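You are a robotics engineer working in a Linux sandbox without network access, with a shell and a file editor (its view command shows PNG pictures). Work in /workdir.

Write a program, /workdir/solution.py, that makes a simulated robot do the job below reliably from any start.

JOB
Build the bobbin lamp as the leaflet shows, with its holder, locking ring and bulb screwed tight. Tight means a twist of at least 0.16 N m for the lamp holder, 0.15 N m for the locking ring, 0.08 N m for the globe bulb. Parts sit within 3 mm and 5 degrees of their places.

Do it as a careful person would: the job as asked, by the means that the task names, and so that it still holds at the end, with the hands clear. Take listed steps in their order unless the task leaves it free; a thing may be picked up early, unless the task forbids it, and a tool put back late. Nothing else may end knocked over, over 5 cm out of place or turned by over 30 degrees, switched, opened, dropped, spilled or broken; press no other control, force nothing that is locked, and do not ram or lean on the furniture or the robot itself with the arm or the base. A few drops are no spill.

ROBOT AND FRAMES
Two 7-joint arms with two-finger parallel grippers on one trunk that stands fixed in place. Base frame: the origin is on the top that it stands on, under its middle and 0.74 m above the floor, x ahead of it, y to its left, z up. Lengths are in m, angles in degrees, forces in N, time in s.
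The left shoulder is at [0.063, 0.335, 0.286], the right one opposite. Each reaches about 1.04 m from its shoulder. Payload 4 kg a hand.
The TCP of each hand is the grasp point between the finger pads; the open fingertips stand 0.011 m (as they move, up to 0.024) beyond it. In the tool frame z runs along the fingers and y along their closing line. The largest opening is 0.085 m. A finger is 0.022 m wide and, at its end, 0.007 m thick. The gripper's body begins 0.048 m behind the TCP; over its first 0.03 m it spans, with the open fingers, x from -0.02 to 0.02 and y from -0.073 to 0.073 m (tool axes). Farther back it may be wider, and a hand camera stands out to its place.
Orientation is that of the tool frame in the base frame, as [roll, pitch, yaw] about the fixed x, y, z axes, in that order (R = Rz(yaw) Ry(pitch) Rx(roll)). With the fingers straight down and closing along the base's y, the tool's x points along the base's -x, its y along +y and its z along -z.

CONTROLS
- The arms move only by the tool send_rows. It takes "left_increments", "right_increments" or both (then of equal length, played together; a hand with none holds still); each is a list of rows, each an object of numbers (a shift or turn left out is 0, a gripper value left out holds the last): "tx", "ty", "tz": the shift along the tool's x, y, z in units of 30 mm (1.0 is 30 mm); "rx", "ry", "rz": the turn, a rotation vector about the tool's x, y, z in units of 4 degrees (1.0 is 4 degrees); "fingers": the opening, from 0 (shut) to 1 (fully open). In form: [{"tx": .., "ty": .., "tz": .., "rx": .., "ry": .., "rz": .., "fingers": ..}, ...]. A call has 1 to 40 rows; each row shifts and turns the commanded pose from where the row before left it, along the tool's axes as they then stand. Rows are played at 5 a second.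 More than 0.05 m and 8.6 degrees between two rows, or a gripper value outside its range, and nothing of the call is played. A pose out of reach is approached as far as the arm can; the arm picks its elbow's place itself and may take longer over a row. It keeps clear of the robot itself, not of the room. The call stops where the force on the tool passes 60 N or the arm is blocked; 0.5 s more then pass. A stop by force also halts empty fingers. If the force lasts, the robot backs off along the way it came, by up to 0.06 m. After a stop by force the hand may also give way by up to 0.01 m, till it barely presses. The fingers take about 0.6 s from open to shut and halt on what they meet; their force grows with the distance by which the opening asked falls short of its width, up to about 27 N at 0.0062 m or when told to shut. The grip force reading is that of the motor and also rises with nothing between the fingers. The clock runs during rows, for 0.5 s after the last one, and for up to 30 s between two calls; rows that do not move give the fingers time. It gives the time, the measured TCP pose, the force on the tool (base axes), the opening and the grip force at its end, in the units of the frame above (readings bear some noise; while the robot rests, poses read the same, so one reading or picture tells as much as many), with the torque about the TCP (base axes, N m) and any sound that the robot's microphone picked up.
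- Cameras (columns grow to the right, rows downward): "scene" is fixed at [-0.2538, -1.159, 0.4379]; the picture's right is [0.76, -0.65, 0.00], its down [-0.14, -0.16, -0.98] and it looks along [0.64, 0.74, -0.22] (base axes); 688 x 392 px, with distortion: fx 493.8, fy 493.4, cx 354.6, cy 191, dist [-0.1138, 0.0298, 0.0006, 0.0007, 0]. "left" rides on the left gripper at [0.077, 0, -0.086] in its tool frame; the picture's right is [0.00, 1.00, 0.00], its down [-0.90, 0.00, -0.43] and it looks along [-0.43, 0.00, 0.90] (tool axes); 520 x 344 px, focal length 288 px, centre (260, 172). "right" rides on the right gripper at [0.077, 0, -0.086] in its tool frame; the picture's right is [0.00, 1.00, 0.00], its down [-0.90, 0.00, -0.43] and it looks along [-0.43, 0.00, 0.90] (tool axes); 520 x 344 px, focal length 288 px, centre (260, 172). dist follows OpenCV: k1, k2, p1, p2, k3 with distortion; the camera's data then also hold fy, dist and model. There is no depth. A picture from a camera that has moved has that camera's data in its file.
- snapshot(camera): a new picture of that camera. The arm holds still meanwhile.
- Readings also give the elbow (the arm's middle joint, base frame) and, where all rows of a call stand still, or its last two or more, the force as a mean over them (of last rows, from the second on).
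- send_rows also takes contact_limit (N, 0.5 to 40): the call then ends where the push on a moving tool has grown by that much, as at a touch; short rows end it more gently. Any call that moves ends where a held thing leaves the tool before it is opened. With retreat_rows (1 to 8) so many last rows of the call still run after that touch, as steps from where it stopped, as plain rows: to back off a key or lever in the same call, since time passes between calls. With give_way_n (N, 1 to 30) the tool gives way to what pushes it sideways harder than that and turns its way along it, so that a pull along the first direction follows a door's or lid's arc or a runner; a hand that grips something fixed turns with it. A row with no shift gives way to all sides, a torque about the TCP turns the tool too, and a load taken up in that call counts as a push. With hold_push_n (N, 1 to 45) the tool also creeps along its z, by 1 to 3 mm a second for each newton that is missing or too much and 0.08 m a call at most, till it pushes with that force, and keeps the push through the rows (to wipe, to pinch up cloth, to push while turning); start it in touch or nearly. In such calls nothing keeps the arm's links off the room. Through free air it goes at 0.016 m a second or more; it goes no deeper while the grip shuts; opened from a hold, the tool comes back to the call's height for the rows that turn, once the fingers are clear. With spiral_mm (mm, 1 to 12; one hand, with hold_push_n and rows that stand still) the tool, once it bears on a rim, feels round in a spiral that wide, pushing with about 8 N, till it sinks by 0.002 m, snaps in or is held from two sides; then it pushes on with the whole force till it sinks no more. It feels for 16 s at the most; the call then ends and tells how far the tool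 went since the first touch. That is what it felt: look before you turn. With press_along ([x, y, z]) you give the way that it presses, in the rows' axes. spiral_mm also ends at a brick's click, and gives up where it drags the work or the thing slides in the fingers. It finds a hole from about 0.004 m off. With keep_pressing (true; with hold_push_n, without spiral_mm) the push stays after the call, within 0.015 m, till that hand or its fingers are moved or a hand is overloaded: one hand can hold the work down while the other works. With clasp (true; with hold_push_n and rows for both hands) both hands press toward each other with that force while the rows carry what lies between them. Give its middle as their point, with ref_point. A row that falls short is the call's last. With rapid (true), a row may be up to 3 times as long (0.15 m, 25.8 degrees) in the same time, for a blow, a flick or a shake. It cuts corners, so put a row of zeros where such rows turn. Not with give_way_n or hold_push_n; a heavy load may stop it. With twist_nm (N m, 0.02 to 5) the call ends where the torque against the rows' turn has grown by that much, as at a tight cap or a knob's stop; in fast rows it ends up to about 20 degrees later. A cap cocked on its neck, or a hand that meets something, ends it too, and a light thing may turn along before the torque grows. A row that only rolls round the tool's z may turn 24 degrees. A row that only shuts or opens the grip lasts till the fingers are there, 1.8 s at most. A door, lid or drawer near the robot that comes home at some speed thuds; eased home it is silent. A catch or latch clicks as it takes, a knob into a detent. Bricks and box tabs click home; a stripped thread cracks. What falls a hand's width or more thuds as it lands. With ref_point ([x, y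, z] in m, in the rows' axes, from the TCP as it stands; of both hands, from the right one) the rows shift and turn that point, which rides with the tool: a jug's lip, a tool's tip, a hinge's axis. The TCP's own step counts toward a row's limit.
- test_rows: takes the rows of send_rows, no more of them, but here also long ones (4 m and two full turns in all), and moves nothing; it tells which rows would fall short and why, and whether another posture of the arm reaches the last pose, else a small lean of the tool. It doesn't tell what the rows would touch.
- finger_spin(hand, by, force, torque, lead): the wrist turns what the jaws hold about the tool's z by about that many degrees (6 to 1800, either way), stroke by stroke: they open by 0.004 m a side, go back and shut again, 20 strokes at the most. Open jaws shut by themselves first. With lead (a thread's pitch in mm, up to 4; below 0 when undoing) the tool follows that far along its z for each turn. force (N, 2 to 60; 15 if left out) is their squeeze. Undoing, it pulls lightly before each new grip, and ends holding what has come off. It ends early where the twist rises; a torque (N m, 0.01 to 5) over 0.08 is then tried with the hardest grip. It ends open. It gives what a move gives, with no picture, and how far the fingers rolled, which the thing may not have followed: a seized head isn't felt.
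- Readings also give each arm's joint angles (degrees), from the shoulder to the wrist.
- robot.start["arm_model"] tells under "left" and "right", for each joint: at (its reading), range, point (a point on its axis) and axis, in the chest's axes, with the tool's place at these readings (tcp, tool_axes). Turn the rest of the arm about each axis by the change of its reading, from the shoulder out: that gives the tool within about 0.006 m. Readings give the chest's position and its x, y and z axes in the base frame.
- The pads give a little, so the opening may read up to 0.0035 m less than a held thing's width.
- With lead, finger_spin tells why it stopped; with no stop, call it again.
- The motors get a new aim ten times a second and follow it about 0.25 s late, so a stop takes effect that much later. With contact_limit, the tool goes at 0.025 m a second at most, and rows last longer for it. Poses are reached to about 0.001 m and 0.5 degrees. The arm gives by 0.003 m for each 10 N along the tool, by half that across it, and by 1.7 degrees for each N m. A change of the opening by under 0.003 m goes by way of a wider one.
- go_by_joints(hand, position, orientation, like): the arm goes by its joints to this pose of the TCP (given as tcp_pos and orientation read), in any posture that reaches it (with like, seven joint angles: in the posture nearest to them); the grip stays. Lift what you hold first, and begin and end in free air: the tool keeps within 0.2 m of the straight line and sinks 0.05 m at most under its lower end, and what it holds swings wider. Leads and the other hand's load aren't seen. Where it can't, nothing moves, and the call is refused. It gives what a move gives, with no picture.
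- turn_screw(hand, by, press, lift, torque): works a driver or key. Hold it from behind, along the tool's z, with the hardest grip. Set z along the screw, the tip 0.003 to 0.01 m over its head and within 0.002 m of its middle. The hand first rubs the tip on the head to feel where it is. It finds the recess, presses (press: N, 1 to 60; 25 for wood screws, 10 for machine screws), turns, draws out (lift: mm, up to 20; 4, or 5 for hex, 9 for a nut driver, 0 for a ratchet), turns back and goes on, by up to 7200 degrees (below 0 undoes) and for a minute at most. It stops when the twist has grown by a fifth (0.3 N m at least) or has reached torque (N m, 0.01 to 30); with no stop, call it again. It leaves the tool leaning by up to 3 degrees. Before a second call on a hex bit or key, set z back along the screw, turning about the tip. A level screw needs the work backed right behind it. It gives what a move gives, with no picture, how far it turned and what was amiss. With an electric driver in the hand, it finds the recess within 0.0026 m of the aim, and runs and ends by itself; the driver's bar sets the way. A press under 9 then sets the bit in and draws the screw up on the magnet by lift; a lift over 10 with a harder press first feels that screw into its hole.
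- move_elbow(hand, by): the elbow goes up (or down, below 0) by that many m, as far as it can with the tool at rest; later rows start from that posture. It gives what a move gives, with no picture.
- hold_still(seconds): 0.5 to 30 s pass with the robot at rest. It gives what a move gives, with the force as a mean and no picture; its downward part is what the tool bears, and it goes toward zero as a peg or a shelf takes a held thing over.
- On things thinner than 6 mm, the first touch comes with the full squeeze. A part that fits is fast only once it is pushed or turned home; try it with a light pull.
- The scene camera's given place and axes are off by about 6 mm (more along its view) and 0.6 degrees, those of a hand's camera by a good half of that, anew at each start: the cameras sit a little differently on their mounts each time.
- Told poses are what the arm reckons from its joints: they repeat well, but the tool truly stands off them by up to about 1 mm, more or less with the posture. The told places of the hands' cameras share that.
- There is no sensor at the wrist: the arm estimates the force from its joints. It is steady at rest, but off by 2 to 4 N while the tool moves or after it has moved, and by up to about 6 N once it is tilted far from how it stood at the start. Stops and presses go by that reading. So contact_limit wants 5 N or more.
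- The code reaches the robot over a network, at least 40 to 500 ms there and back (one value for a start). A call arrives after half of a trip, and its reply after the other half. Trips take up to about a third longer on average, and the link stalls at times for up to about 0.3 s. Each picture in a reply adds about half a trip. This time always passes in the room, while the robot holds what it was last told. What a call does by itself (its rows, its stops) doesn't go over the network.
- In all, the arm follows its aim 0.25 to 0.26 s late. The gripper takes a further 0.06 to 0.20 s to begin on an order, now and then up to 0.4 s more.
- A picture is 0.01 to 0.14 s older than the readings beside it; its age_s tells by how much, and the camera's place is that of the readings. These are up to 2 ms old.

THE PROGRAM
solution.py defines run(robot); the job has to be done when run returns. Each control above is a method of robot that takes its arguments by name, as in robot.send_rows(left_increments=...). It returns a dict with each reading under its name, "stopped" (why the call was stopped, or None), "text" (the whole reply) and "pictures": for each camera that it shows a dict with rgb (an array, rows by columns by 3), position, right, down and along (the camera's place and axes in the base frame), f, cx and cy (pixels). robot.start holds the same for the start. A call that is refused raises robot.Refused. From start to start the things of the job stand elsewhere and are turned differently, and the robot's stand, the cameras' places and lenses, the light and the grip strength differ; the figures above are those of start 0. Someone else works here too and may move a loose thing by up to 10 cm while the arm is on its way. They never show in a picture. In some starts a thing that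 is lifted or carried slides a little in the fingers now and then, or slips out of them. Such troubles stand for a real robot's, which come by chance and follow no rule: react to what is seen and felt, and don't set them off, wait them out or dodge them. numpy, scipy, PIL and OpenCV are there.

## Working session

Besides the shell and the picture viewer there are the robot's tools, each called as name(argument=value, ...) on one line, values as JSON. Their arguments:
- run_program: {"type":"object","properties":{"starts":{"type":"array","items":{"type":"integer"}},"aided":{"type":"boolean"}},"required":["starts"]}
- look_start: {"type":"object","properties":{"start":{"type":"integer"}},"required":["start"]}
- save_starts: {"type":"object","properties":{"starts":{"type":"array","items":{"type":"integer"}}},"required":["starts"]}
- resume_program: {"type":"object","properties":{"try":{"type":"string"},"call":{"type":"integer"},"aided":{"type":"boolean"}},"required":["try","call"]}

Start 0 reads:
clock: 0.0
left_tcp_pos: [0.4595, 0.0255, 0.3682]
left_orientation: [179.9, -0.1, -179.8]
left_contact_force: [0.0, 0.0, 0.0]
left_moment: [0.0, 0.0, 0.0]
left_gripper_width: 0.0851
left_grasp_force: 0.1
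left_joint angles: [32.2, 27.1, -9.2, 60.1, 4.2, 93.1, 139.6]
left_elbow: [0.2239, 0.2331, 0.661]
right_tcp_pos: [0.5078, -0.5338, 0.2983]
right_orientation: [180.0, 0.1, -180.0]
right_contact_force: [0.0, 0.0, 0.0]
right_moment: [0.0, 0.0, 0.0]
right_gripper_width: 0.0851
right_grasp_force: 0.0
right_joint angles: [0.7, 29.1, 42.8, 75.9, -19.5, 82.3, -139.0]
right_elbow: [0.2679, -0.334, 0.652]
chest position: [0.0001, 0.0, 0.2858]
chest axes: [[1.0, 0.0, 0.0], [0.0, 1.0, 0.0], [0.0, 0.0, 1.0]]
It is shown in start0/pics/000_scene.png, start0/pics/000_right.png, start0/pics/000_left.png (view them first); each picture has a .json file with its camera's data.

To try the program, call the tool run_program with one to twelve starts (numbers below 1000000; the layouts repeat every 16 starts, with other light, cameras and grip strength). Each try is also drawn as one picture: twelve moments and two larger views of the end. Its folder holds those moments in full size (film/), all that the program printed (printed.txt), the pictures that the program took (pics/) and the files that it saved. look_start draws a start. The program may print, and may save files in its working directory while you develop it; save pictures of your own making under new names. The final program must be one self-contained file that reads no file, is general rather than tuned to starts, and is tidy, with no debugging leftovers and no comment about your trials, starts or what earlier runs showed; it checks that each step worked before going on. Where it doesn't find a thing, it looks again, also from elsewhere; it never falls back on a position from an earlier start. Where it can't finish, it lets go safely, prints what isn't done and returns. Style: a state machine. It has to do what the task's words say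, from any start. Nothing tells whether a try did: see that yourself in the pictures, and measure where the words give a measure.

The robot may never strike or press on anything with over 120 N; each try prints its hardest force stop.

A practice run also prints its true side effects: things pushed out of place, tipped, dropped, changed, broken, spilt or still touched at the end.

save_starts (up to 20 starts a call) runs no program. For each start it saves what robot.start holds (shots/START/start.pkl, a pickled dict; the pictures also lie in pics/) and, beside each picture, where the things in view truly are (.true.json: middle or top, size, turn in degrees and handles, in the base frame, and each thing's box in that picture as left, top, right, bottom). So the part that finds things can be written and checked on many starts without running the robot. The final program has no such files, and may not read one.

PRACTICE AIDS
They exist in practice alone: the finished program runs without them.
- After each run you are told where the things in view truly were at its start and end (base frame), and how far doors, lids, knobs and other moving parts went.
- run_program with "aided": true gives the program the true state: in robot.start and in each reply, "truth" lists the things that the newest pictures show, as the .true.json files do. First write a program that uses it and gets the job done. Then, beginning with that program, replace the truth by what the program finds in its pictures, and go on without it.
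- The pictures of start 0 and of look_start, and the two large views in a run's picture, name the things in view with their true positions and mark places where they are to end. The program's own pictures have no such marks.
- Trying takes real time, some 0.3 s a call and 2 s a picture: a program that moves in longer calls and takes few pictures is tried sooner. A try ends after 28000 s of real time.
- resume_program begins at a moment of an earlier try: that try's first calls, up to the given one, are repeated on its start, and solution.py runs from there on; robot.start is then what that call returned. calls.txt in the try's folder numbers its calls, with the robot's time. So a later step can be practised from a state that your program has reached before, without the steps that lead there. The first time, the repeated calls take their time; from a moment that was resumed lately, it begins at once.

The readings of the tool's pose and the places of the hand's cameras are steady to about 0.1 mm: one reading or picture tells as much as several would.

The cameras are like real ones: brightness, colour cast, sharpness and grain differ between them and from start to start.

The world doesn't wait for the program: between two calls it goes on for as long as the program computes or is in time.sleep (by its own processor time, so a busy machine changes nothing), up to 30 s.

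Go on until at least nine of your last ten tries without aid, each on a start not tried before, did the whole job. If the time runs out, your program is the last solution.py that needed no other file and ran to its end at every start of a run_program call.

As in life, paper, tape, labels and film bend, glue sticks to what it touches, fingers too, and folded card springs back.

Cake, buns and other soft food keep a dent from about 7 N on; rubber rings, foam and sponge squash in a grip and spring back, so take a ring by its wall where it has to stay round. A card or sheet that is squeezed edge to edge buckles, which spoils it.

```bash
cd /workdir; ls -laR . | head -50; cat start0/pics/*.json; nproc; free -g; python3 -c "import cv2, scipy, numpy; print(cv2.__version__, scipy.__version__, numpy.__version__)"; pip list 2>/dev/null
```

```text
.:
total 16
drwxr-xr-x  4 agent agent 4096 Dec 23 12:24 .
drwxr-xr-x 22 root  root  4096 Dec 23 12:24 ..
drwxr-xr-x  2 agent agent 4096 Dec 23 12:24 pics
drwxr-xr-x  3 agent agent 4096 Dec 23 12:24 start0

./pics:
total 8
drwxr-xr-x 2 agent agent 4096 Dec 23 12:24 .
drwxr-xr-x 4 agent agent 4096 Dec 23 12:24 ..

./start0:
total 12
drwxr-xr-x 3 agent agent 4096 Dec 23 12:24 .
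drwxr-xr-x 4 agent agent 4096 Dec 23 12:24 ..
drwxr-xr-x 2 agent agent 4096 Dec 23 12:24 pics

./start0/pics:
total 912
drwxr-xr-x 2 agent agent   4096 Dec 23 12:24 .
drwxr-xr-x 3 agent agent   4096 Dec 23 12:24 ..
-rw-r--r-- 1 agent agent    195 Jan  1  1970 000_left.json
-rw-r--r-- 1 agent agent 265295 Jan  1  1970 000_left.png
-rw-r--r-- 1 agent agent    197 Jan  1  1970 000_right.json
-rw-r--r-- 1 agent agent 263888 Jan  1  1970 000_right.png
-rw-r--r-- 1 agent agent    276 Jan  1  1970 000_scene.json
-rw-r--r-- 1 agent agent 377637 Jan  1  1970 000_scene.png
{"position": [0.3833, 0.0244, 0.4544], "right": [-0.0037, 1.0, 0.0019], "down": [0.9031, 0.0024, 0.4295], "along": [0.4295, 0.0033, -0.9031], "f": 288.0, "cx": 260.0, "cy": 172.0, "age_s": 0.096}{"position": [0.4305, -0.5336, 0.3851], "right": [-0.0008, 1.0, -0.001], "down": [0.9018, 0.0011, 0.4322], "along": [0.4322, -0.0006, -0.9018], "f": 288.0, "cx": 260.0, "cy": 172.0, "age_s": 0.101}{"position": [-0.2538, -1.159, 0.4379], "right": [0.7557, -0.6549, 0.0], "down": [-0.1426, -0.1645, -0.976], "along": [0.6392, 0.7375, -0.2177], "f": 493.8, "cx": 354.6, "cy": 191.0, "fy": 493.4, "dist": [-0.1138, 0.0298, 0.0006, 0.0007, 0], "model": "radial", "age_s": 0.099}2
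               total        used        free      shared  buff/cache   available
Mem:               3           0           3           0           0           3
Swap:              0           0           0
4.12.0 1.16.1 2.3.5
```

View /workdir/start0/pics/000_scene.png

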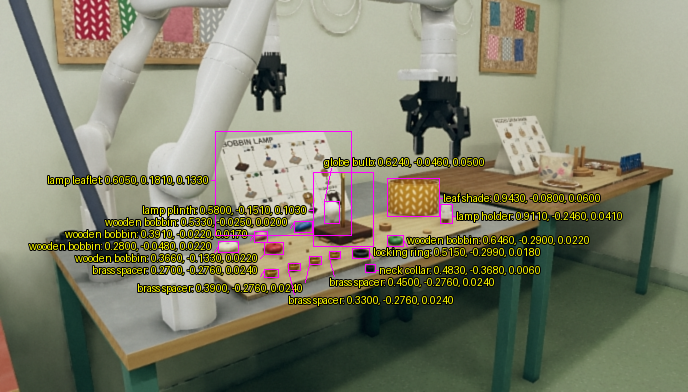

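View /workdir/start0/pics/000_right.png

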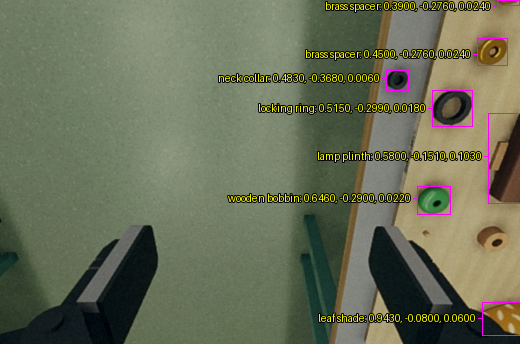

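View /workdir/start0/pics/000_left.png

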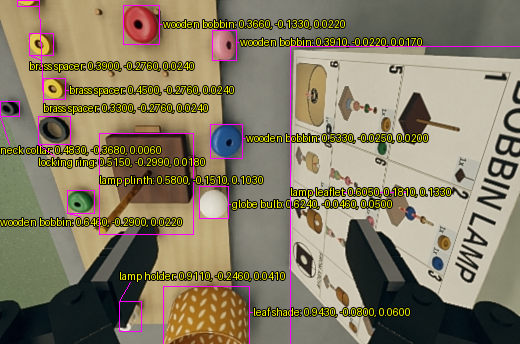

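save_starts(starts=[0,1,2,3,4,5,6,7,8,9,10,11,12,13,14,15])

```text
shots/0: start.pkl, pics/000_scene.true.json, pics/000_right.true.json, pics/000_left.true.json
shots/1: start.pkl, pics/000_scene.true.json, pics/000_right.true.json, pics/000_left.true.json
shots/2: start.pkl, pics/000_scene.true.json, pics/000_right.true.json, pics/000_left.true.json
shots/3: start.pkl, pics/000_scene.true.json, pics/000_right.true.json, pics/000_left.true.json
shots/4: start.pkl, pics/000_scene.true.json, pics/000_right.true.json, pics/000_left.true.json
shots/5: start.pkl, pics/000_scene.true.json, pics/000_right.true.json, pics/000_left.true.json
shots/6: start.pkl, pics/000_scene.true.json, pics/000_right.true.json, pics/000_left.true.json
shots/7: start.pkl, pics/000_scene.true.json, pics/000_right.true.json, pics/000_left.true.json
shots/8: start.pkl, pics/000_scene.true.json, pics/000_right.true.json, pics/000_left.true.json
shots/9: start.pkl, pics/000_scene.true.json, pics/000_right.true.json, pics/000_left.true.json
shots/10: start.pkl, pics/000_scene.true.json, pics/000_right.true.json, pics/000_left.true.json
shots/11: start.pkl, pics/000_scene.true.json, pics/000_right.true.json, pics/000_left.true.json
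shots/12: start.pkl, pics/000_scene.true.json, pics/000_right.true.json, pics/000_left.true.json
shots/13: start.pkl, pics/000_scene.true.json, pics/000_right.true.json, pics/000_left.true.json
shots/14: start.pkl, pics/000_scene.true.json, pics/000_right.true.json, pics/000_left.true.json
shots/15: start.pkl, pics/000_scene.true.json, pics/000_right.true.json, pics/000_left.true.json
```

look_start(start=1)

```text
clock: 0.0
left_tcp_pos: [0.4543, -0.0718, 0.3691]
left_orientation: [180.0, 0.1, 180.0]
left_contact_force: [0.0, 0.0, 0.0]
left_moment: [0.0, 0.0, 0.0]
left_gripper_width: 0.0853
left_grasp_force: 0.0
left_joint angles: [48.3, 36.9, 7.5, 42.8, -4.6, 100.4, 136.9]
left_elbow: [0.2329, 0.144, 0.6219]
right_tcp_pos: [0.4736, -0.5321, 0.3158]
right_orientation: [-180.0, -0.1, -179.9]
right_contact_force: [0.0, 0.0, 0.0]
right_moment: [0.0, 0.0, 0.0]
right_gripper_width: 0.0853
right_grasp_force: 0.0
right_joint angles: [1.4, 23.9, 42.7, 79.9, -16.0, 82.4, -139.0]
right_elbow: [0.2341, -0.3329, 0.669]
chest position: [-0.0001, 0.0001, 0.2857]
chest axes: [[1.0, -0.0002, 0.0], [0.0002, 1.0, 0.0], [0.0, 0.0, 1.0]]
pictures: runs/002_start1/pics/000_scene.png, runs/002_start1/pics/000_right.png, runs/002_start1/pics/000_left.png
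```

```bash
cd /workdir; ls shots/0 shots/0/pics; cat shots/0/pics/000_scene.true.json; echo; python3 -c "
import pickle
d=pickle.load(open('shots/0/start.pkl','rb'))
for k,v in d.items():
    if k=='pictures':
        for c,p in v.items(): print(c,{a:(b if a!='rgb' else b.shape) for a,b in p.items()})
    else: print(k,':',v)
"
```

```text
shots/0:
pics
start.pkl

shots/0/pics:
000_left.json
000_left.png
000_left.true.json
000_right.json
000_right.png
000_right.true.json
000_scene.json
000_scene.png
000_scene.true.json
{"time_s": 0.0, "things": [{"name": "wooden bobbin", "centre": [0.533, -0.025, 0.02], "size": [0.052, 0.052, 0.02], "yaw": 65.0, "tilt": 35, "foot_top_z": [-0.007, 0.048], "box": [294, 221, 312, 232]}, {"name": "brass spacer", "centre": [0.45, -0.276, 0.024], "size": [0.027, 0.027, 0.008], "yaw": 0.0, "tilt": 0, "foot_top_z": [0.02, 0.028], "box": [329, 251, 340, 258]}, {"name": "wooden bobbin", "centre": [0.28, -0.048, 0.022], "size": [0.048, 0.048, 0.02], "yaw": 160.0, "tilt": 0, "foot_top_z": [0.012, 0.032], "box": [218, 241, 238, 252]}, {"name": "brass spacer", "centre": [0.39, -0.276, 0.024], "size": [0.027, 0.027, 0.008], "yaw": 0.0, "tilt": 0, "foot_top_z": [0.02, 0.028], "box": [309, 256, 321, 264]}, {"name": "wooden bobbin", "centre": [0.366, -0.133, 0.022], "size": [0.044, 0.044, 0.02], "yaw": 138.0, "tilt": 0, "foot_top_z": [0.012, 0.032], "box": [264, 242, 283, 254]}, {"name": "brass spacer", "centre": [0.33, -0.276, 0.024], "size": [0.027, 0.027, 0.008], "yaw": 0.0, "tilt": 0, "foot_top_z": [0.02, 0.028], "box": [288, 263, 300, 270]}, {"name": "wooden bobbin", "centre": [0.646, -0.29, 0.022], "size": [0.041, 0.041, 0.02], "yaw": -61.0, "tilt": 0, "foot_top_z": [0.012, 0.032], "box": [387, 235, 403, 246]}, {"name": "brass spacer", "centre":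 [0.27, -0.276, 0.024], "size": [0.027, 0.027, 0.008], "yaw": 0.0, "tilt": 0, "foot_top_z": [0.02, 0.028], "box": [264, 269, 278, 277]}, {"name": "wooden bobbin", "centre": [0.391, -0.022, 0.017], "size": [0.037, 0.037, 0.02], "yaw": -178.0, "tilt": 53, "foot_top_z": [-0.003, 0.038], "box": [254, 231, 267, 242]}, {"name": "neck collar", "centre": [0.483, -0.368, 0.006], "size": [0.021, 0.021, 0.012], "yaw": 142.0, "tilt": 0, "foot_top_z": [0.0, 0.012], "box": [365, 264, 375, 272]}, {"name": "leaf shade", "centre": [0.943, -0.08, 0.06], "size": [0.17, 0.17, 0.101], "yaw": -38.0, "tilt": 5, "foot_top_z": [0.001, 0.119], "box": [387, 178, 439, 216]}, {"name": "lamp holder", "centre": [0.911, -0.246, 0.041], "size": [0.038, 0.038, 0.058], "yaw": 13.0, "tilt": 0, "foot_top_z": [0.012, 0.07], "box": [440, 204, 452, 223]}, {"name": "locking ring", "centre": [0.515, -0.299, 0.018], "size": [0.042, 0.042, 0.012], "yaw": 40.0, "tilt": 0, "foot_top_z": [0.012, 0.024], "box": [352, 248, 369, 258]}, {"name": "globe bulb", "centre": [0.624, -0.046, 0.05], "size": [0.045, 0.042, 0.075], "yaw": 8.0, "tilt": 0, "foot_top_z": [0.012, 0.087], "box": [324, 201, 339, 223]}, {"name": "lamp leaflet", "centre": [0.605, 0.181, 0.133], "size": [0.42, 0.193, 0.265], "yaw": 2.0, "tilt": 0, "foot_top_z": [0.0, 0.265], "box": [215, 131, 351, 235]}, {"name": "lamp plinth", "centre": [0.58, -0.151, 0.103], "size": [0.12, 0.12, 0.182], "yaw": 0.0, "tilt": 0, "foot_top_z": [0.012, 0.194], "box": [313, 172, 373, 246]}]}
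stopped : None
text : clock: 0.0
left_tcp_pos: [0.4595, 0.0255, 0.3682]
left_orientation: [179.9, -0.1, -179.8]
left_contact_force: [0.0, 0.0, 0.0]
left_moment: [0.0, 0.0, 0.0]
left_gripper_width: 0.0851
left_grasp_force: 0.1
left_joint angles: [32.2, 27.1, -9.2, 60.1, 4.2, 93.1, 139.6]
left_elbow: [0.2239, 0.2331, 0.661]
right_tcp_pos: [0.5078, -0.5338, 0.2983]
right_orientation: [180.0, 0.1, -180.0]
right_contact_force: [0.0, 0.0, 0.0]
right_moment: [0.0, 0.0, 0.0]
right_gripper_width: 0.0851
right_grasp_force: 0.0
right_joint angles: [0.7, 29.1, 42.8, 75.9, -19.5, 82.3, -139.0]
right_elbow: [0.2679, -0.334, 0.652]
chest position: [0.0001, 0.0, 0.2858]
chest axes: [[1.0, 0.0, 0.0], [0.0, 1.0, 0.0], [0.0, 0.0, 1.0]]
clock : 0.0
left_tcp_pos : [0.4595, 0.0255, 0.3682]
left_orientation : [179.9, -0.1, -179.8]
left_contact_force : [0.0, 0.0, 0.0]
left_moment : [0.0, 0.0, 0.0]
left_gripper_width : 0.0851
left_grasp_force : 0.1
left_joint angles : [32.2, 27.1, -9.2, 60.1, 4.2, 93.1, 139.6]
left_elbow : [0.2239, 0.2331, 0.661]
right_tcp_pos : [0.5078, -0.5338, 0.2983]
right_orientation : [180.0, 0.1, -180.0]
right_contact_force : [0.0, 0.0, 0.0]
right_moment : [0.0, 0.0, 0.0]
right_gripper_width : 0.0851
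right_grasp_force : 0.0
right_joint angles : [0.7, 29.1, 42.8, 75.9, -19.5, 82.3, -139.0]
right_elbow : [0.2679, -0.334, 0.652]
chest position : [0.0001, 0.0, 0.2858]
chest axes : [[1.0, 0.0, 0.0], [0.0, 1.0, 0.0], [0.0, 0.0, 1.0]]
scene {'position': array([-0.2538, -1.159 ,  0.4379]), 'right': array([ 0.7557, -0.6549,  0.    ]), 'down': array([-0.1426, -0.1645, -0.976 ]), 'along': array([ 0.6392,  0.7375, -0.2177]), 'f': 493.8, 'cx': 354.6, 'cy': 191.0, 'fy': 493.4, 'dist': array([-0.1138,  0.0298,  0.0006,  0.0007,  0.    ]), 'model': 'radial', 'age_s': 0.099, 'rgb': (392, 688, 3)}
right {'position': array([ 0.4305, -0.5336,  0.3851]), 'right': array([-8.e-04,  1.e+00, -1.e-03]), 'down': array([0.9018, 0.0011, 0.4322]), 'along': array([ 4.322e-01, -6.000e-04, -9.018e-01]), 'f': 288.0, 'cx': 260.0, 'cy': 172.0, 'age_s': 0.101, 'rgb': (344, 520, 3)}
left {'position': array([0.3833, 0.0244, 0.4544]), 'right': array([-0.0037,  1.    ,  0.0019]), 'down': array([0.9031, 0.0024, 0.4295]), 'along': array([ 0.4295,  0.0033, -0.9031]), 'f': 288.0, 'cx': 260.0, 'cy': 172.0, 'age_s': 0.096, 'rgb': (344, 520, 3)}
arm_model : {'left': {'at': [32.23, 27.14, -9.2, 60.15, 4.23, 93.15, 139.63], 'range': [[-175.0, 175.0], [-126.0, 126.0], [-175.0, 175.0], [2.0, 145.0], [-175.0, 175.0], [-117.0, 117.0], [-175.0, 175.0]], 'point': [[0.06, 0.33, -0.1283], [0.0629, 0.3345, 0.0], [0.1474, 0.2888, 0.1873], [0.2245, 0.2327, 0.3749], [0.3793, 0.0935, 0.3863], [0.46, 0.0251, 0.3919], [0.4596, 0.0253, 0.2244]], 'axis': [[0.0, 0.0, -1.0], [0.5334, 0.8459, 0.0], [0.3858, -0.2433, 0.8899], [0.6468, 0.7591, -0.0729], [0.7626, -0.6447, 0.0525], [0.6456, 0.7637, 0.0008], [-0.0014, 0.0022, -1.0]], 'slides': [False, False, False, False, False, False, False], 'tcp': [0.4594, 0.0256, 0.0824], 'tool_axes': [[-1.0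, -0.0029, 0.0014], [-0.0029, 1.0, 0.0022], [-0.0014, 0.0022, -1.0]]}, 'right': {'at': [0.72, 29.05, 42.82, 75.92, -19.48, 82.27, -139.02], 'range': [[-175.0, 175.0], [-126.0, 126.0], [-175.0, 175.0], [2.0, 145.0], [-175.0, 175.0], [-117.0, 117.0], [-175.0, 175.0]], 'point': [[0.06, -0.33, -0.1283], [0.0601, -0.3354, 0.0], [0.1623, -0.3405, 0.1839], [0.2682, -0.3344, 0.3657], [0.4279, -0.4652, 0.336], [0.5073, -0.5339, 0.3219], [0.5077, -0.5339, 0.1544]], 'axis': [[0.0, 0.0, 1.0], [-0.0127, 0.9999, 0.0], [-0.4856, -0.0061, -0.8742], [0.5849, 0.7409, -0.3301], [-0.7483, 0.6499, 0.1328], [0.6557, 0.755, 0.0005], [-0.0016, 0.0008, 1.0]], 'slides': [False, False, False, False, False, False, False], 'tcp': [0.5079, -0.534, 0.0124], 'tool_axes': [[-1.0, -0.0001, -0.0016], [-0.0001, 1.0, -0.0008], [0.0016, -0.0008, -1.0]]}}
```

```bash
cd /workdir; cat > /tmp/m.py <<'E'
import cv2, numpy as np, json
for cam,sc in (('scene',1.0),('left',1.0),('right',1.0)):
    for g in range(2):
        ims=[cv2.imread(f'shots/{i}/pics/000_{cam}.png') for i in range(g*8,g*8+8)]
        H=max(i.shape[0] for i in ims);W=max(i.shape[1] for i in ims)
        ims=[cv2.copyMakeBorder(i,0,H-i.shape[0],0,W-i.shape[1],0) for i in ims]
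        rows=[np.hstack(ims[k:k+2]) for k in range(0,8,2)]
        cv2.imwrite(f'pics/{cam}_{g}.png',np.vstack(rows))
for i in range(16):
    d={}
    for cam in('scene','left','right'):
        for t in json.load(open(f'shots/{i}/pics/000_{cam}.true.json'))['things']:
            d[(t['name'],tuple(t['centre']))]=t
    print('---',i, json.load(open(f'shots/{i}/pics/000_scene.json'))['position'])
    for k,t in sorted(d.items()): print(t['name'],t['centre'],t['size'],t['yaw'],t['tilt'],t['foot_top_z'])
E
python3 /tmp/m.py > /tmp/o.txt; head -120 /tmp/o.txt
```

```text
--- 0 [-0.2538, -1.159, 0.4379]
brass spacer [0.27, -0.276, 0.024] [0.027, 0.027, 0.008] 0.0 0 [0.02, 0.028]
brass spacer [0.33, -0.276, 0.024] [0.027, 0.027, 0.008] 0.0 0 [0.02, 0.028]
brass spacer [0.39, -0.276, 0.024] [0.027, 0.027, 0.008] 0.0 0 [0.02, 0.028]
brass spacer [0.45, -0.276, 0.024] [0.027, 0.027, 0.008] 0.0 0 [0.02, 0.028]
globe bulb [0.624, -0.046, 0.05] [0.045, 0.042, 0.075] 8.0 0 [0.012, 0.087]
lamp holder [0.911, -0.246, 0.041] [0.038, 0.038, 0.058] 13.0 0 [0.012, 0.07]
lamp leaflet [0.605, 0.181, 0.133] [0.42, 0.193, 0.265] 2.0 0 [0.0, 0.265]
lamp plinth [0.58, -0.151, 0.103] [0.12, 0.12, 0.182] 0.0 0 [0.012, 0.194]
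leaf shade [0.943, -0.08, 0.06] [0.17, 0.17, 0.101] -38.0 5 [0.001, 0.119]
locking ring [0.515, -0.299, 0.018] [0.042, 0.042, 0.012] 40.0 0 [0.012, 0.024]
neck collar [0.483, -0.368, 0.006] [0.021, 0.021, 0.012] 142.0 0 [0.0, 0.012]
wooden bobbin [0.28, -0.048, 0.022] [0.048, 0.048, 0.02] 160.0 0 [0.012, 0.032]
wooden bobbin [0.366, -0.133, 0.022] [0.044, 0.044, 0.02] 138.0 0 [0.012, 0.032]
wooden bobbin [0.391, -0.022, 0.017] [0.037, 0.037, 0.02] -178.0 53 [-0.003, 0.038]
wooden bobbin [0.533, -0.025, 0.02] [0.052, 0.052, 0.02] 65.0 35 [-0.007, 0.048]
wooden bobbin [0.646, -0.29, 0.022] [0.041, 0.041, 0.02] -61.0 0 [0.012, 0.032]
--- 1 [-0.1386, -0.774, 0.3858]
brass spacer [0.27, -0.276, 0.024] [0.027, 0.027, 0.008] 0.0 0 [0.02, 0.028]
brass spacer [0.33, -0.276, 0.024] [0.027, 0.027, 0.008] 0.0 0 [0.02, 0.028]
brass spacer [0.39, -0.276, 0.024] [0.027, 0.027, 0.008] 0.0 0 [0.02, 0.028]
brass spacer [0.45, -0.276, 0.024] [0.027, 0.027, 0.008] 0.0 0 [0.02, 0.028]
globe bulb [0.546, -0.254, 0.05] [0.045, 0.042, 0.075] -117.0 0 [0.012, 0.087]
lamp board [0.58, -0.181, 0.015] [0.8, 0.3, 0.03] 0.0 0 [0.0, 0.03]
lamp holder [0.732, -0.344, 0.029] [0.038, 0.038, 0.058] 67.0 0 [0.0, 0.058]
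lamp plinth [0.58, -0.151, 0.103] [0.12, 0.12, 0.182] 0.0 0 [0.012, 0.194]
leaf shade [0.866, -0.072, 0.061] [0.17, 0.17, 0.101] -105.0 0 [0.011, 0.112]
locking ring [0.698, -0.082, 0.018] [0.042, 0.042, 0.012] -145.0 0 [0.012, 0.024]
neck collar [0.26, -0.362, 0.006] [0.021, 0.021, 0.012] 154.0 0 [0.0, 0.012]
wooden bobbin [0.21, -0.263, 0.022] [0.052, 0.052, 0.02] -176.0 0 [0.012, 0.032]
wooden bobbin [0.326, -0.094, 0.022] [0.037, 0.037, 0.02] -27.0 0 [0.012, 0.032]
wooden bobbin [0.459, -0.108, 0.022] [0.048, 0.048, 0.02] 61.0 0 [0.012, 0.032]
wooden bobbin [0.561, -0.34, 0.017] [0.041, 0.041, 0.02] 18.0 39 [-0.007, 0.042]
wooden bobbin [0.658, -0.341, 0.017] [0.044, 0.044, 0.02] 0.0 33 [-0.003, 0.038]
--- 2 [1.6918, -0.8163, 0.6157]
brass spacer [0.27, -0.276, 0.024] [0.027, 0.027, 0.008] 0.0 0 [0.02, 0.028]
brass spacer [0.33, -0.276, 0.024] [0.027, 0.027, 0.008] 0.0 0 [0.02, 0.028]
brass spacer [0.39, -0.276, 0.024] [0.027, 0.027, 0.008] 0.0 0 [0.02, 0.028]
brass spacer [0.45, -0.276, 0.024] [0.027, 0.027, 0.008] 0.0 0 [0.02, 0.028]
globe bulb [0.756, -0.363, 0.038] [0.045, 0.042, 0.075] 67.0 0 [0.0, 0.075]
lamp holder [0.645, -0.052, 0.041] [0.038, 0.038, 0.058] 178.0 0 [0.012, 0.07]
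lamp leaflet [0.532, 0.193, 0.133] [0.42, 0.193, 0.265] -6.0 0 [0.0, 0.265]
lamp plinth [0.58, -0.151, 0.103] [0.12, 0.12, 0.182] 0.0 0 [0.012, 0.194]
leaf shade [0.972, -0.144, 0.061] [0.17, 0.17, 0.101] -110.0 0 [0.011, 0.112]
locking ring [0.603, -0.337, 0.016] [0.042, 0.042, 0.012] 22.0 31 [-0.004, 0.035]
neck collar [0.252, -0.2, 0.018] [0.021, 0.021, 0.012] -120.0 0 [0.012, 0.024]
wooden bobbin [0.195, -0.319, 0.022] [0.037, 0.037, 0.02] 120.0 0 [0.012, 0.032]
wooden bobbin [0.267, -0.36, 0.01] [0.048, 0.048, 0.02] -143.0 0 [0.0, 0.02]
wooden bobbin [0.401, -0.36, 0.01] [0.052, 0.052, 0.02] -118.0 0 [0.0, 0.02]
wooden bobbin [0.509, -0.294, 0.022] [0.041, 0.041, 0.02] -142.0 0 [0.012, 0.032]
wooden bobbin [0.577, -0.017, 0.016] [0.044, 0.044, 0.02] 144.0 27 [-0.007, 0.04]
--- 3 [1.3371, -0.7612, 0.5129]
brass spacer [0.27, -0.276, 0.024] [0.027, 0.027, 0.008] 0.0 0 [0.02, 0.028]
brass spacer [0.33, -0.276, 0.024] [0.027, 0.027, 0.008] 0.0 0 [0.02, 0.028]
brass spacer [0.39, -0.276, 0.024] [0.027, 0.027, 0.008] 0.0 0 [0.02, 0.028]
brass spacer [0.45, -0.276, 0.024] [0.027, 0.027, 0.008] 0.0 0 [0.02, 0.028]
globe bulb [0.584, -0.043, 0.05] [0.045, 0.042, 0.075] -127.0 0 [0.012, 0.087]
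lamp holder [0.69, -0.344, 0.029] [0.038, 0.038, 0.058] -138.0 0 [0.0, 0.058]
lamp leaflet [0.634, 0.139, 0.133] [0.42, 0.193, 0.265] 1.0 0 [0.0, 0.265]
lamp plinth [0.58, -0.151, 0.103] [0.12, 0.12, 0.182] 0.0 0 [0.012, 0.194]
leaf shade [0.937, -0.203, 0.061] [0.17, 0.17, 0.101] -88.0 0 [0.011, 0.112]
locking ring [0.746, -0.087, 0.018] [0.042, 0.042, 0.012] -9.0 0 [0.012, 0.024]
neck collar [0.257, -0.33, 0.018] [0.021, 0.021, 0.012] -40.0 0 [0.012, 0.024]
wooden bobbin [0.185, -0.139, 0.022] [0.048, 0.048, 0.02] -46.0 0 [0.012, 0.032]
wooden bobbin [0.201, -0.269, 0.022] [0.052, 0.052, 0.02] 80.0 0 [0.012, 0.032]
wooden bobbin [0.265, -0.034, 0.022] [0.044, 0.044, 0.02] -21.0 0 [0.012, 0.032]
wooden bobbin [0.429, -0.011, 0.01] [0.037, 0.037, 0.02] 128.0 0 [0.0, 0.02]
wooden bobbin [0.598, -0.359, 0.01] [0.041, 0.041, 0.02] 155.0 0 [0.0, 0.02]
--- 4 [1.8348, -0.5875, 0.3961]
brass spacer [0.27, -0.276, 0.024] [0.027, 0.027, 0.008] 0.0 0 [0.02, 0.028]
brass spacer [0.33, -0.276, 0.024] [0.027, 0.027, 0.008] 0.0 0 [0.02, 0.028]
brass spacer [0.39, -0.276, 0.024] [0.027, 0.027, 0.008] 0.0 0 [0.02, 0.028]
brass spacer [0.45, -0.276, 0.024] [0.027, 0.027, 0.008] 0.0 0 [0.02, 0.028]
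globe bulb [0.621, -0.353, 0.038] [0.045, 0.042, 0.075] -71.0 0 [0.0, 0.075]
lamp board [0.58, -0.181, 0.015] [0.8, 0.3, 0.03] 0.0 0 [0.0, 0.03]
lamp holder [0.6, -0.285, 0.041] [0.038, 0.038, 0.058] -2.0 0 [0.012, 0.07]
lamp leaflet [0.553, 0.161, 0.133] [0.42, 0.193, 0.265] 2.0 0 [0.0, 0.265]
leaf shade [0.972, -0.097, 0.059] [0.17, 0.17, 0.101] -9.0 6 [-0.003, 0.121]
locking ring [0.925, -0.247, 0.018] [0.042, 0.042, 0.012] -49.0 0 [0.012, 0.024]
neck collar [0.648, -0.058, 0.018] [0.021, 0.021, 0.012] 108.0 0 [0.012, 0.024]
wooden bobbin [0.188, -0.208, 0.022] [0.052, 0.052, 0.02] -171.0 0 [0.012, 0.032]
wooden bobbin [0.247, -0.056, 0.022] [0.037, 0.037, 0.02] 69.0 0 [0.012, 0.032]
wooden bobbin [0.535, -0.289, 0.022] [0.041, 0.041, 0.02] -81.0 0 [0.012, 0.032]
wooden bobbin [0.588, -0.052, 0.022] [0.048, 0.048, 0.02] -3.0 0 [0.012, 0.032]
wooden bobbin [0.692, -0.145, 0.022] [0.044, 0.044, 0.02] 89.0 0 [0.012, 0.032]
--- 5 [1.3531, -0.745, 0.5694]
brass spacer [0.27, -0.276, 0.024] [0.027, 0.027, 0.008] 0.0 0 [0.02, 0.028]
brass spacer [0.33, -0.276, 0.024] [0.027, 0.027, 0.008] 0.0 0 [0.02, 0.028]
brass spacer [0.39, -0.276, 0.024] [0.027, 0.027, 0.008] 0.0 0 [0.02, 0.028]
brass spacer [0.45, -0.276, 0.024] [0.027, 0.027, 0.008] 0.0 0 [0.02, 0.028]
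globe bulb [0.739, -0.045, 0.05] [0.045, 0.042, 0.075] -71.0 0 [0.012, 0.087]
lamp board [0.58, -0.181, 0.015] [0.8, 0.3, 0.03] 0.0 0 [0.0, 0.03]
lamp holder [0.411, -0.137, 0.041] [0.038, 0.038, 0.058] 5.0 0 [0.012, 0.07]
lamp plinth [0.58, -0.151, 0.103] [0.12, 0.12, 0.182] 0.0 0 [0.012, 0.194]
leaf shade [0.911, -0.081, 0.061] [0.17, 0.17, 0.101] -14.0 0 [0.011, 0.112]
locking ring [0.634, -0.295, 0.018] [0.042, 0.042, 0.012] 25.0 0 [0.012, 0.024]
neck collar [0.275, -0.37, 0.006] [0.021, 0.021, 0.012] 11.0 0 [0.0, 0.012]
wooden bobbin [0.228, -0.032, 0.022] [0.037, 0.037, 0.02] 162.0 0 [0.012, 0.032]
wooden bobbin [0.249, -0.212, 0.022] [0.048, 0.048, 0.02] -43.0 0 [0.012, 0.032]
wooden bobbin [0.357, -0.043, 0.022] [0.052, 0.052, 0.02] 69.0 0 [0.012, 0.032]
wooden bobbin [0.57, -0.305, 0.022] [0.041, 0.041, 0.02] -101.0 0 [0.012, 0.032]
wooden bobbin [0.723, -0.362, 0.01] [0.044, 0.044, 0.02] 97.0 0 [0.0, 0.02]
--- 6 [-0.0571, -0.8397, 0.4629]
brass spacer [0.27, -0.276, 0.024] [0.027, 0.027, 0.008] 0.0 0 [0.02, 0.028]
brass spacer [0.33, -0.276, 0.024] [0.027, 0.027, 0.008] 0.0 0 [0.02, 0.028]
brass spacer [0.39, -0.276, 0.024] [0.027, 0.027, 0.008] 0.0 0 [0.02, 0.028]
brass spacer [0.45, -0.276, 0.024] [0.027, 0.027, 0.008] 0.0 0 [0.02, 0.028]
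globe bulb [0.528, -0.317, 0.05] [0.045, 0.042, 0.075] 179.0 0 [0.012, 0.087]
lamp holder [0.602, -0.365, 0.029] [0.038, 0.038, 0.058] -180.0 0 [0.0, 0.058]
lamp leaflet [0.653, 0.147, 0.133] [0.42, 0.193, 0.265] 0.0 0 [0.0, 0.265]
lamp plinth [0.58, -0.151, 0.103] [0.12, 0.12, 0.182] 0.0 0 [0.012, 0.194]
leaf shade [0.9, -0.241, 0.061] [0.17, 0.17, 0.101] 117.0 0 [0.011, 0.112]
locking ring [0.682, -0.027, 0.016] [0.042, 0.042, 0.012] 150.0 33 [-0.005, 0.037]
neck collar [0.249, -0.235, 0.018] [0.021, 0.021, 0.012] 83.0 0 [0.012, 0.024]
wooden bobbin [0.187, -0.244, 0.022] [0.052, 0.052, 0.02] 160.0 0 [0.012, 0.032]
wooden bobbin [0.367, -0.172, 0.022] [0.037, 0.037, 0.02] -175.0 0 [0.012, 0.032]
wooden bobbin [0.372, -0.074, 0.022] [0.048, 0.048, 0.02] -98.0 0 [0.012, 0.032]
wooden bobbin [0.464, -0.208, 0.022] [0.044, 0.044, 0.02] -27.0 0 [0.012, 0.032]
wooden bobbin [0.469, -0.111, 0.022] [0.041, 0.041, 0.02] 108.0 0 [0.012, 0.032]
--- 7 [1.411, -0.6338, 0.4419]
```

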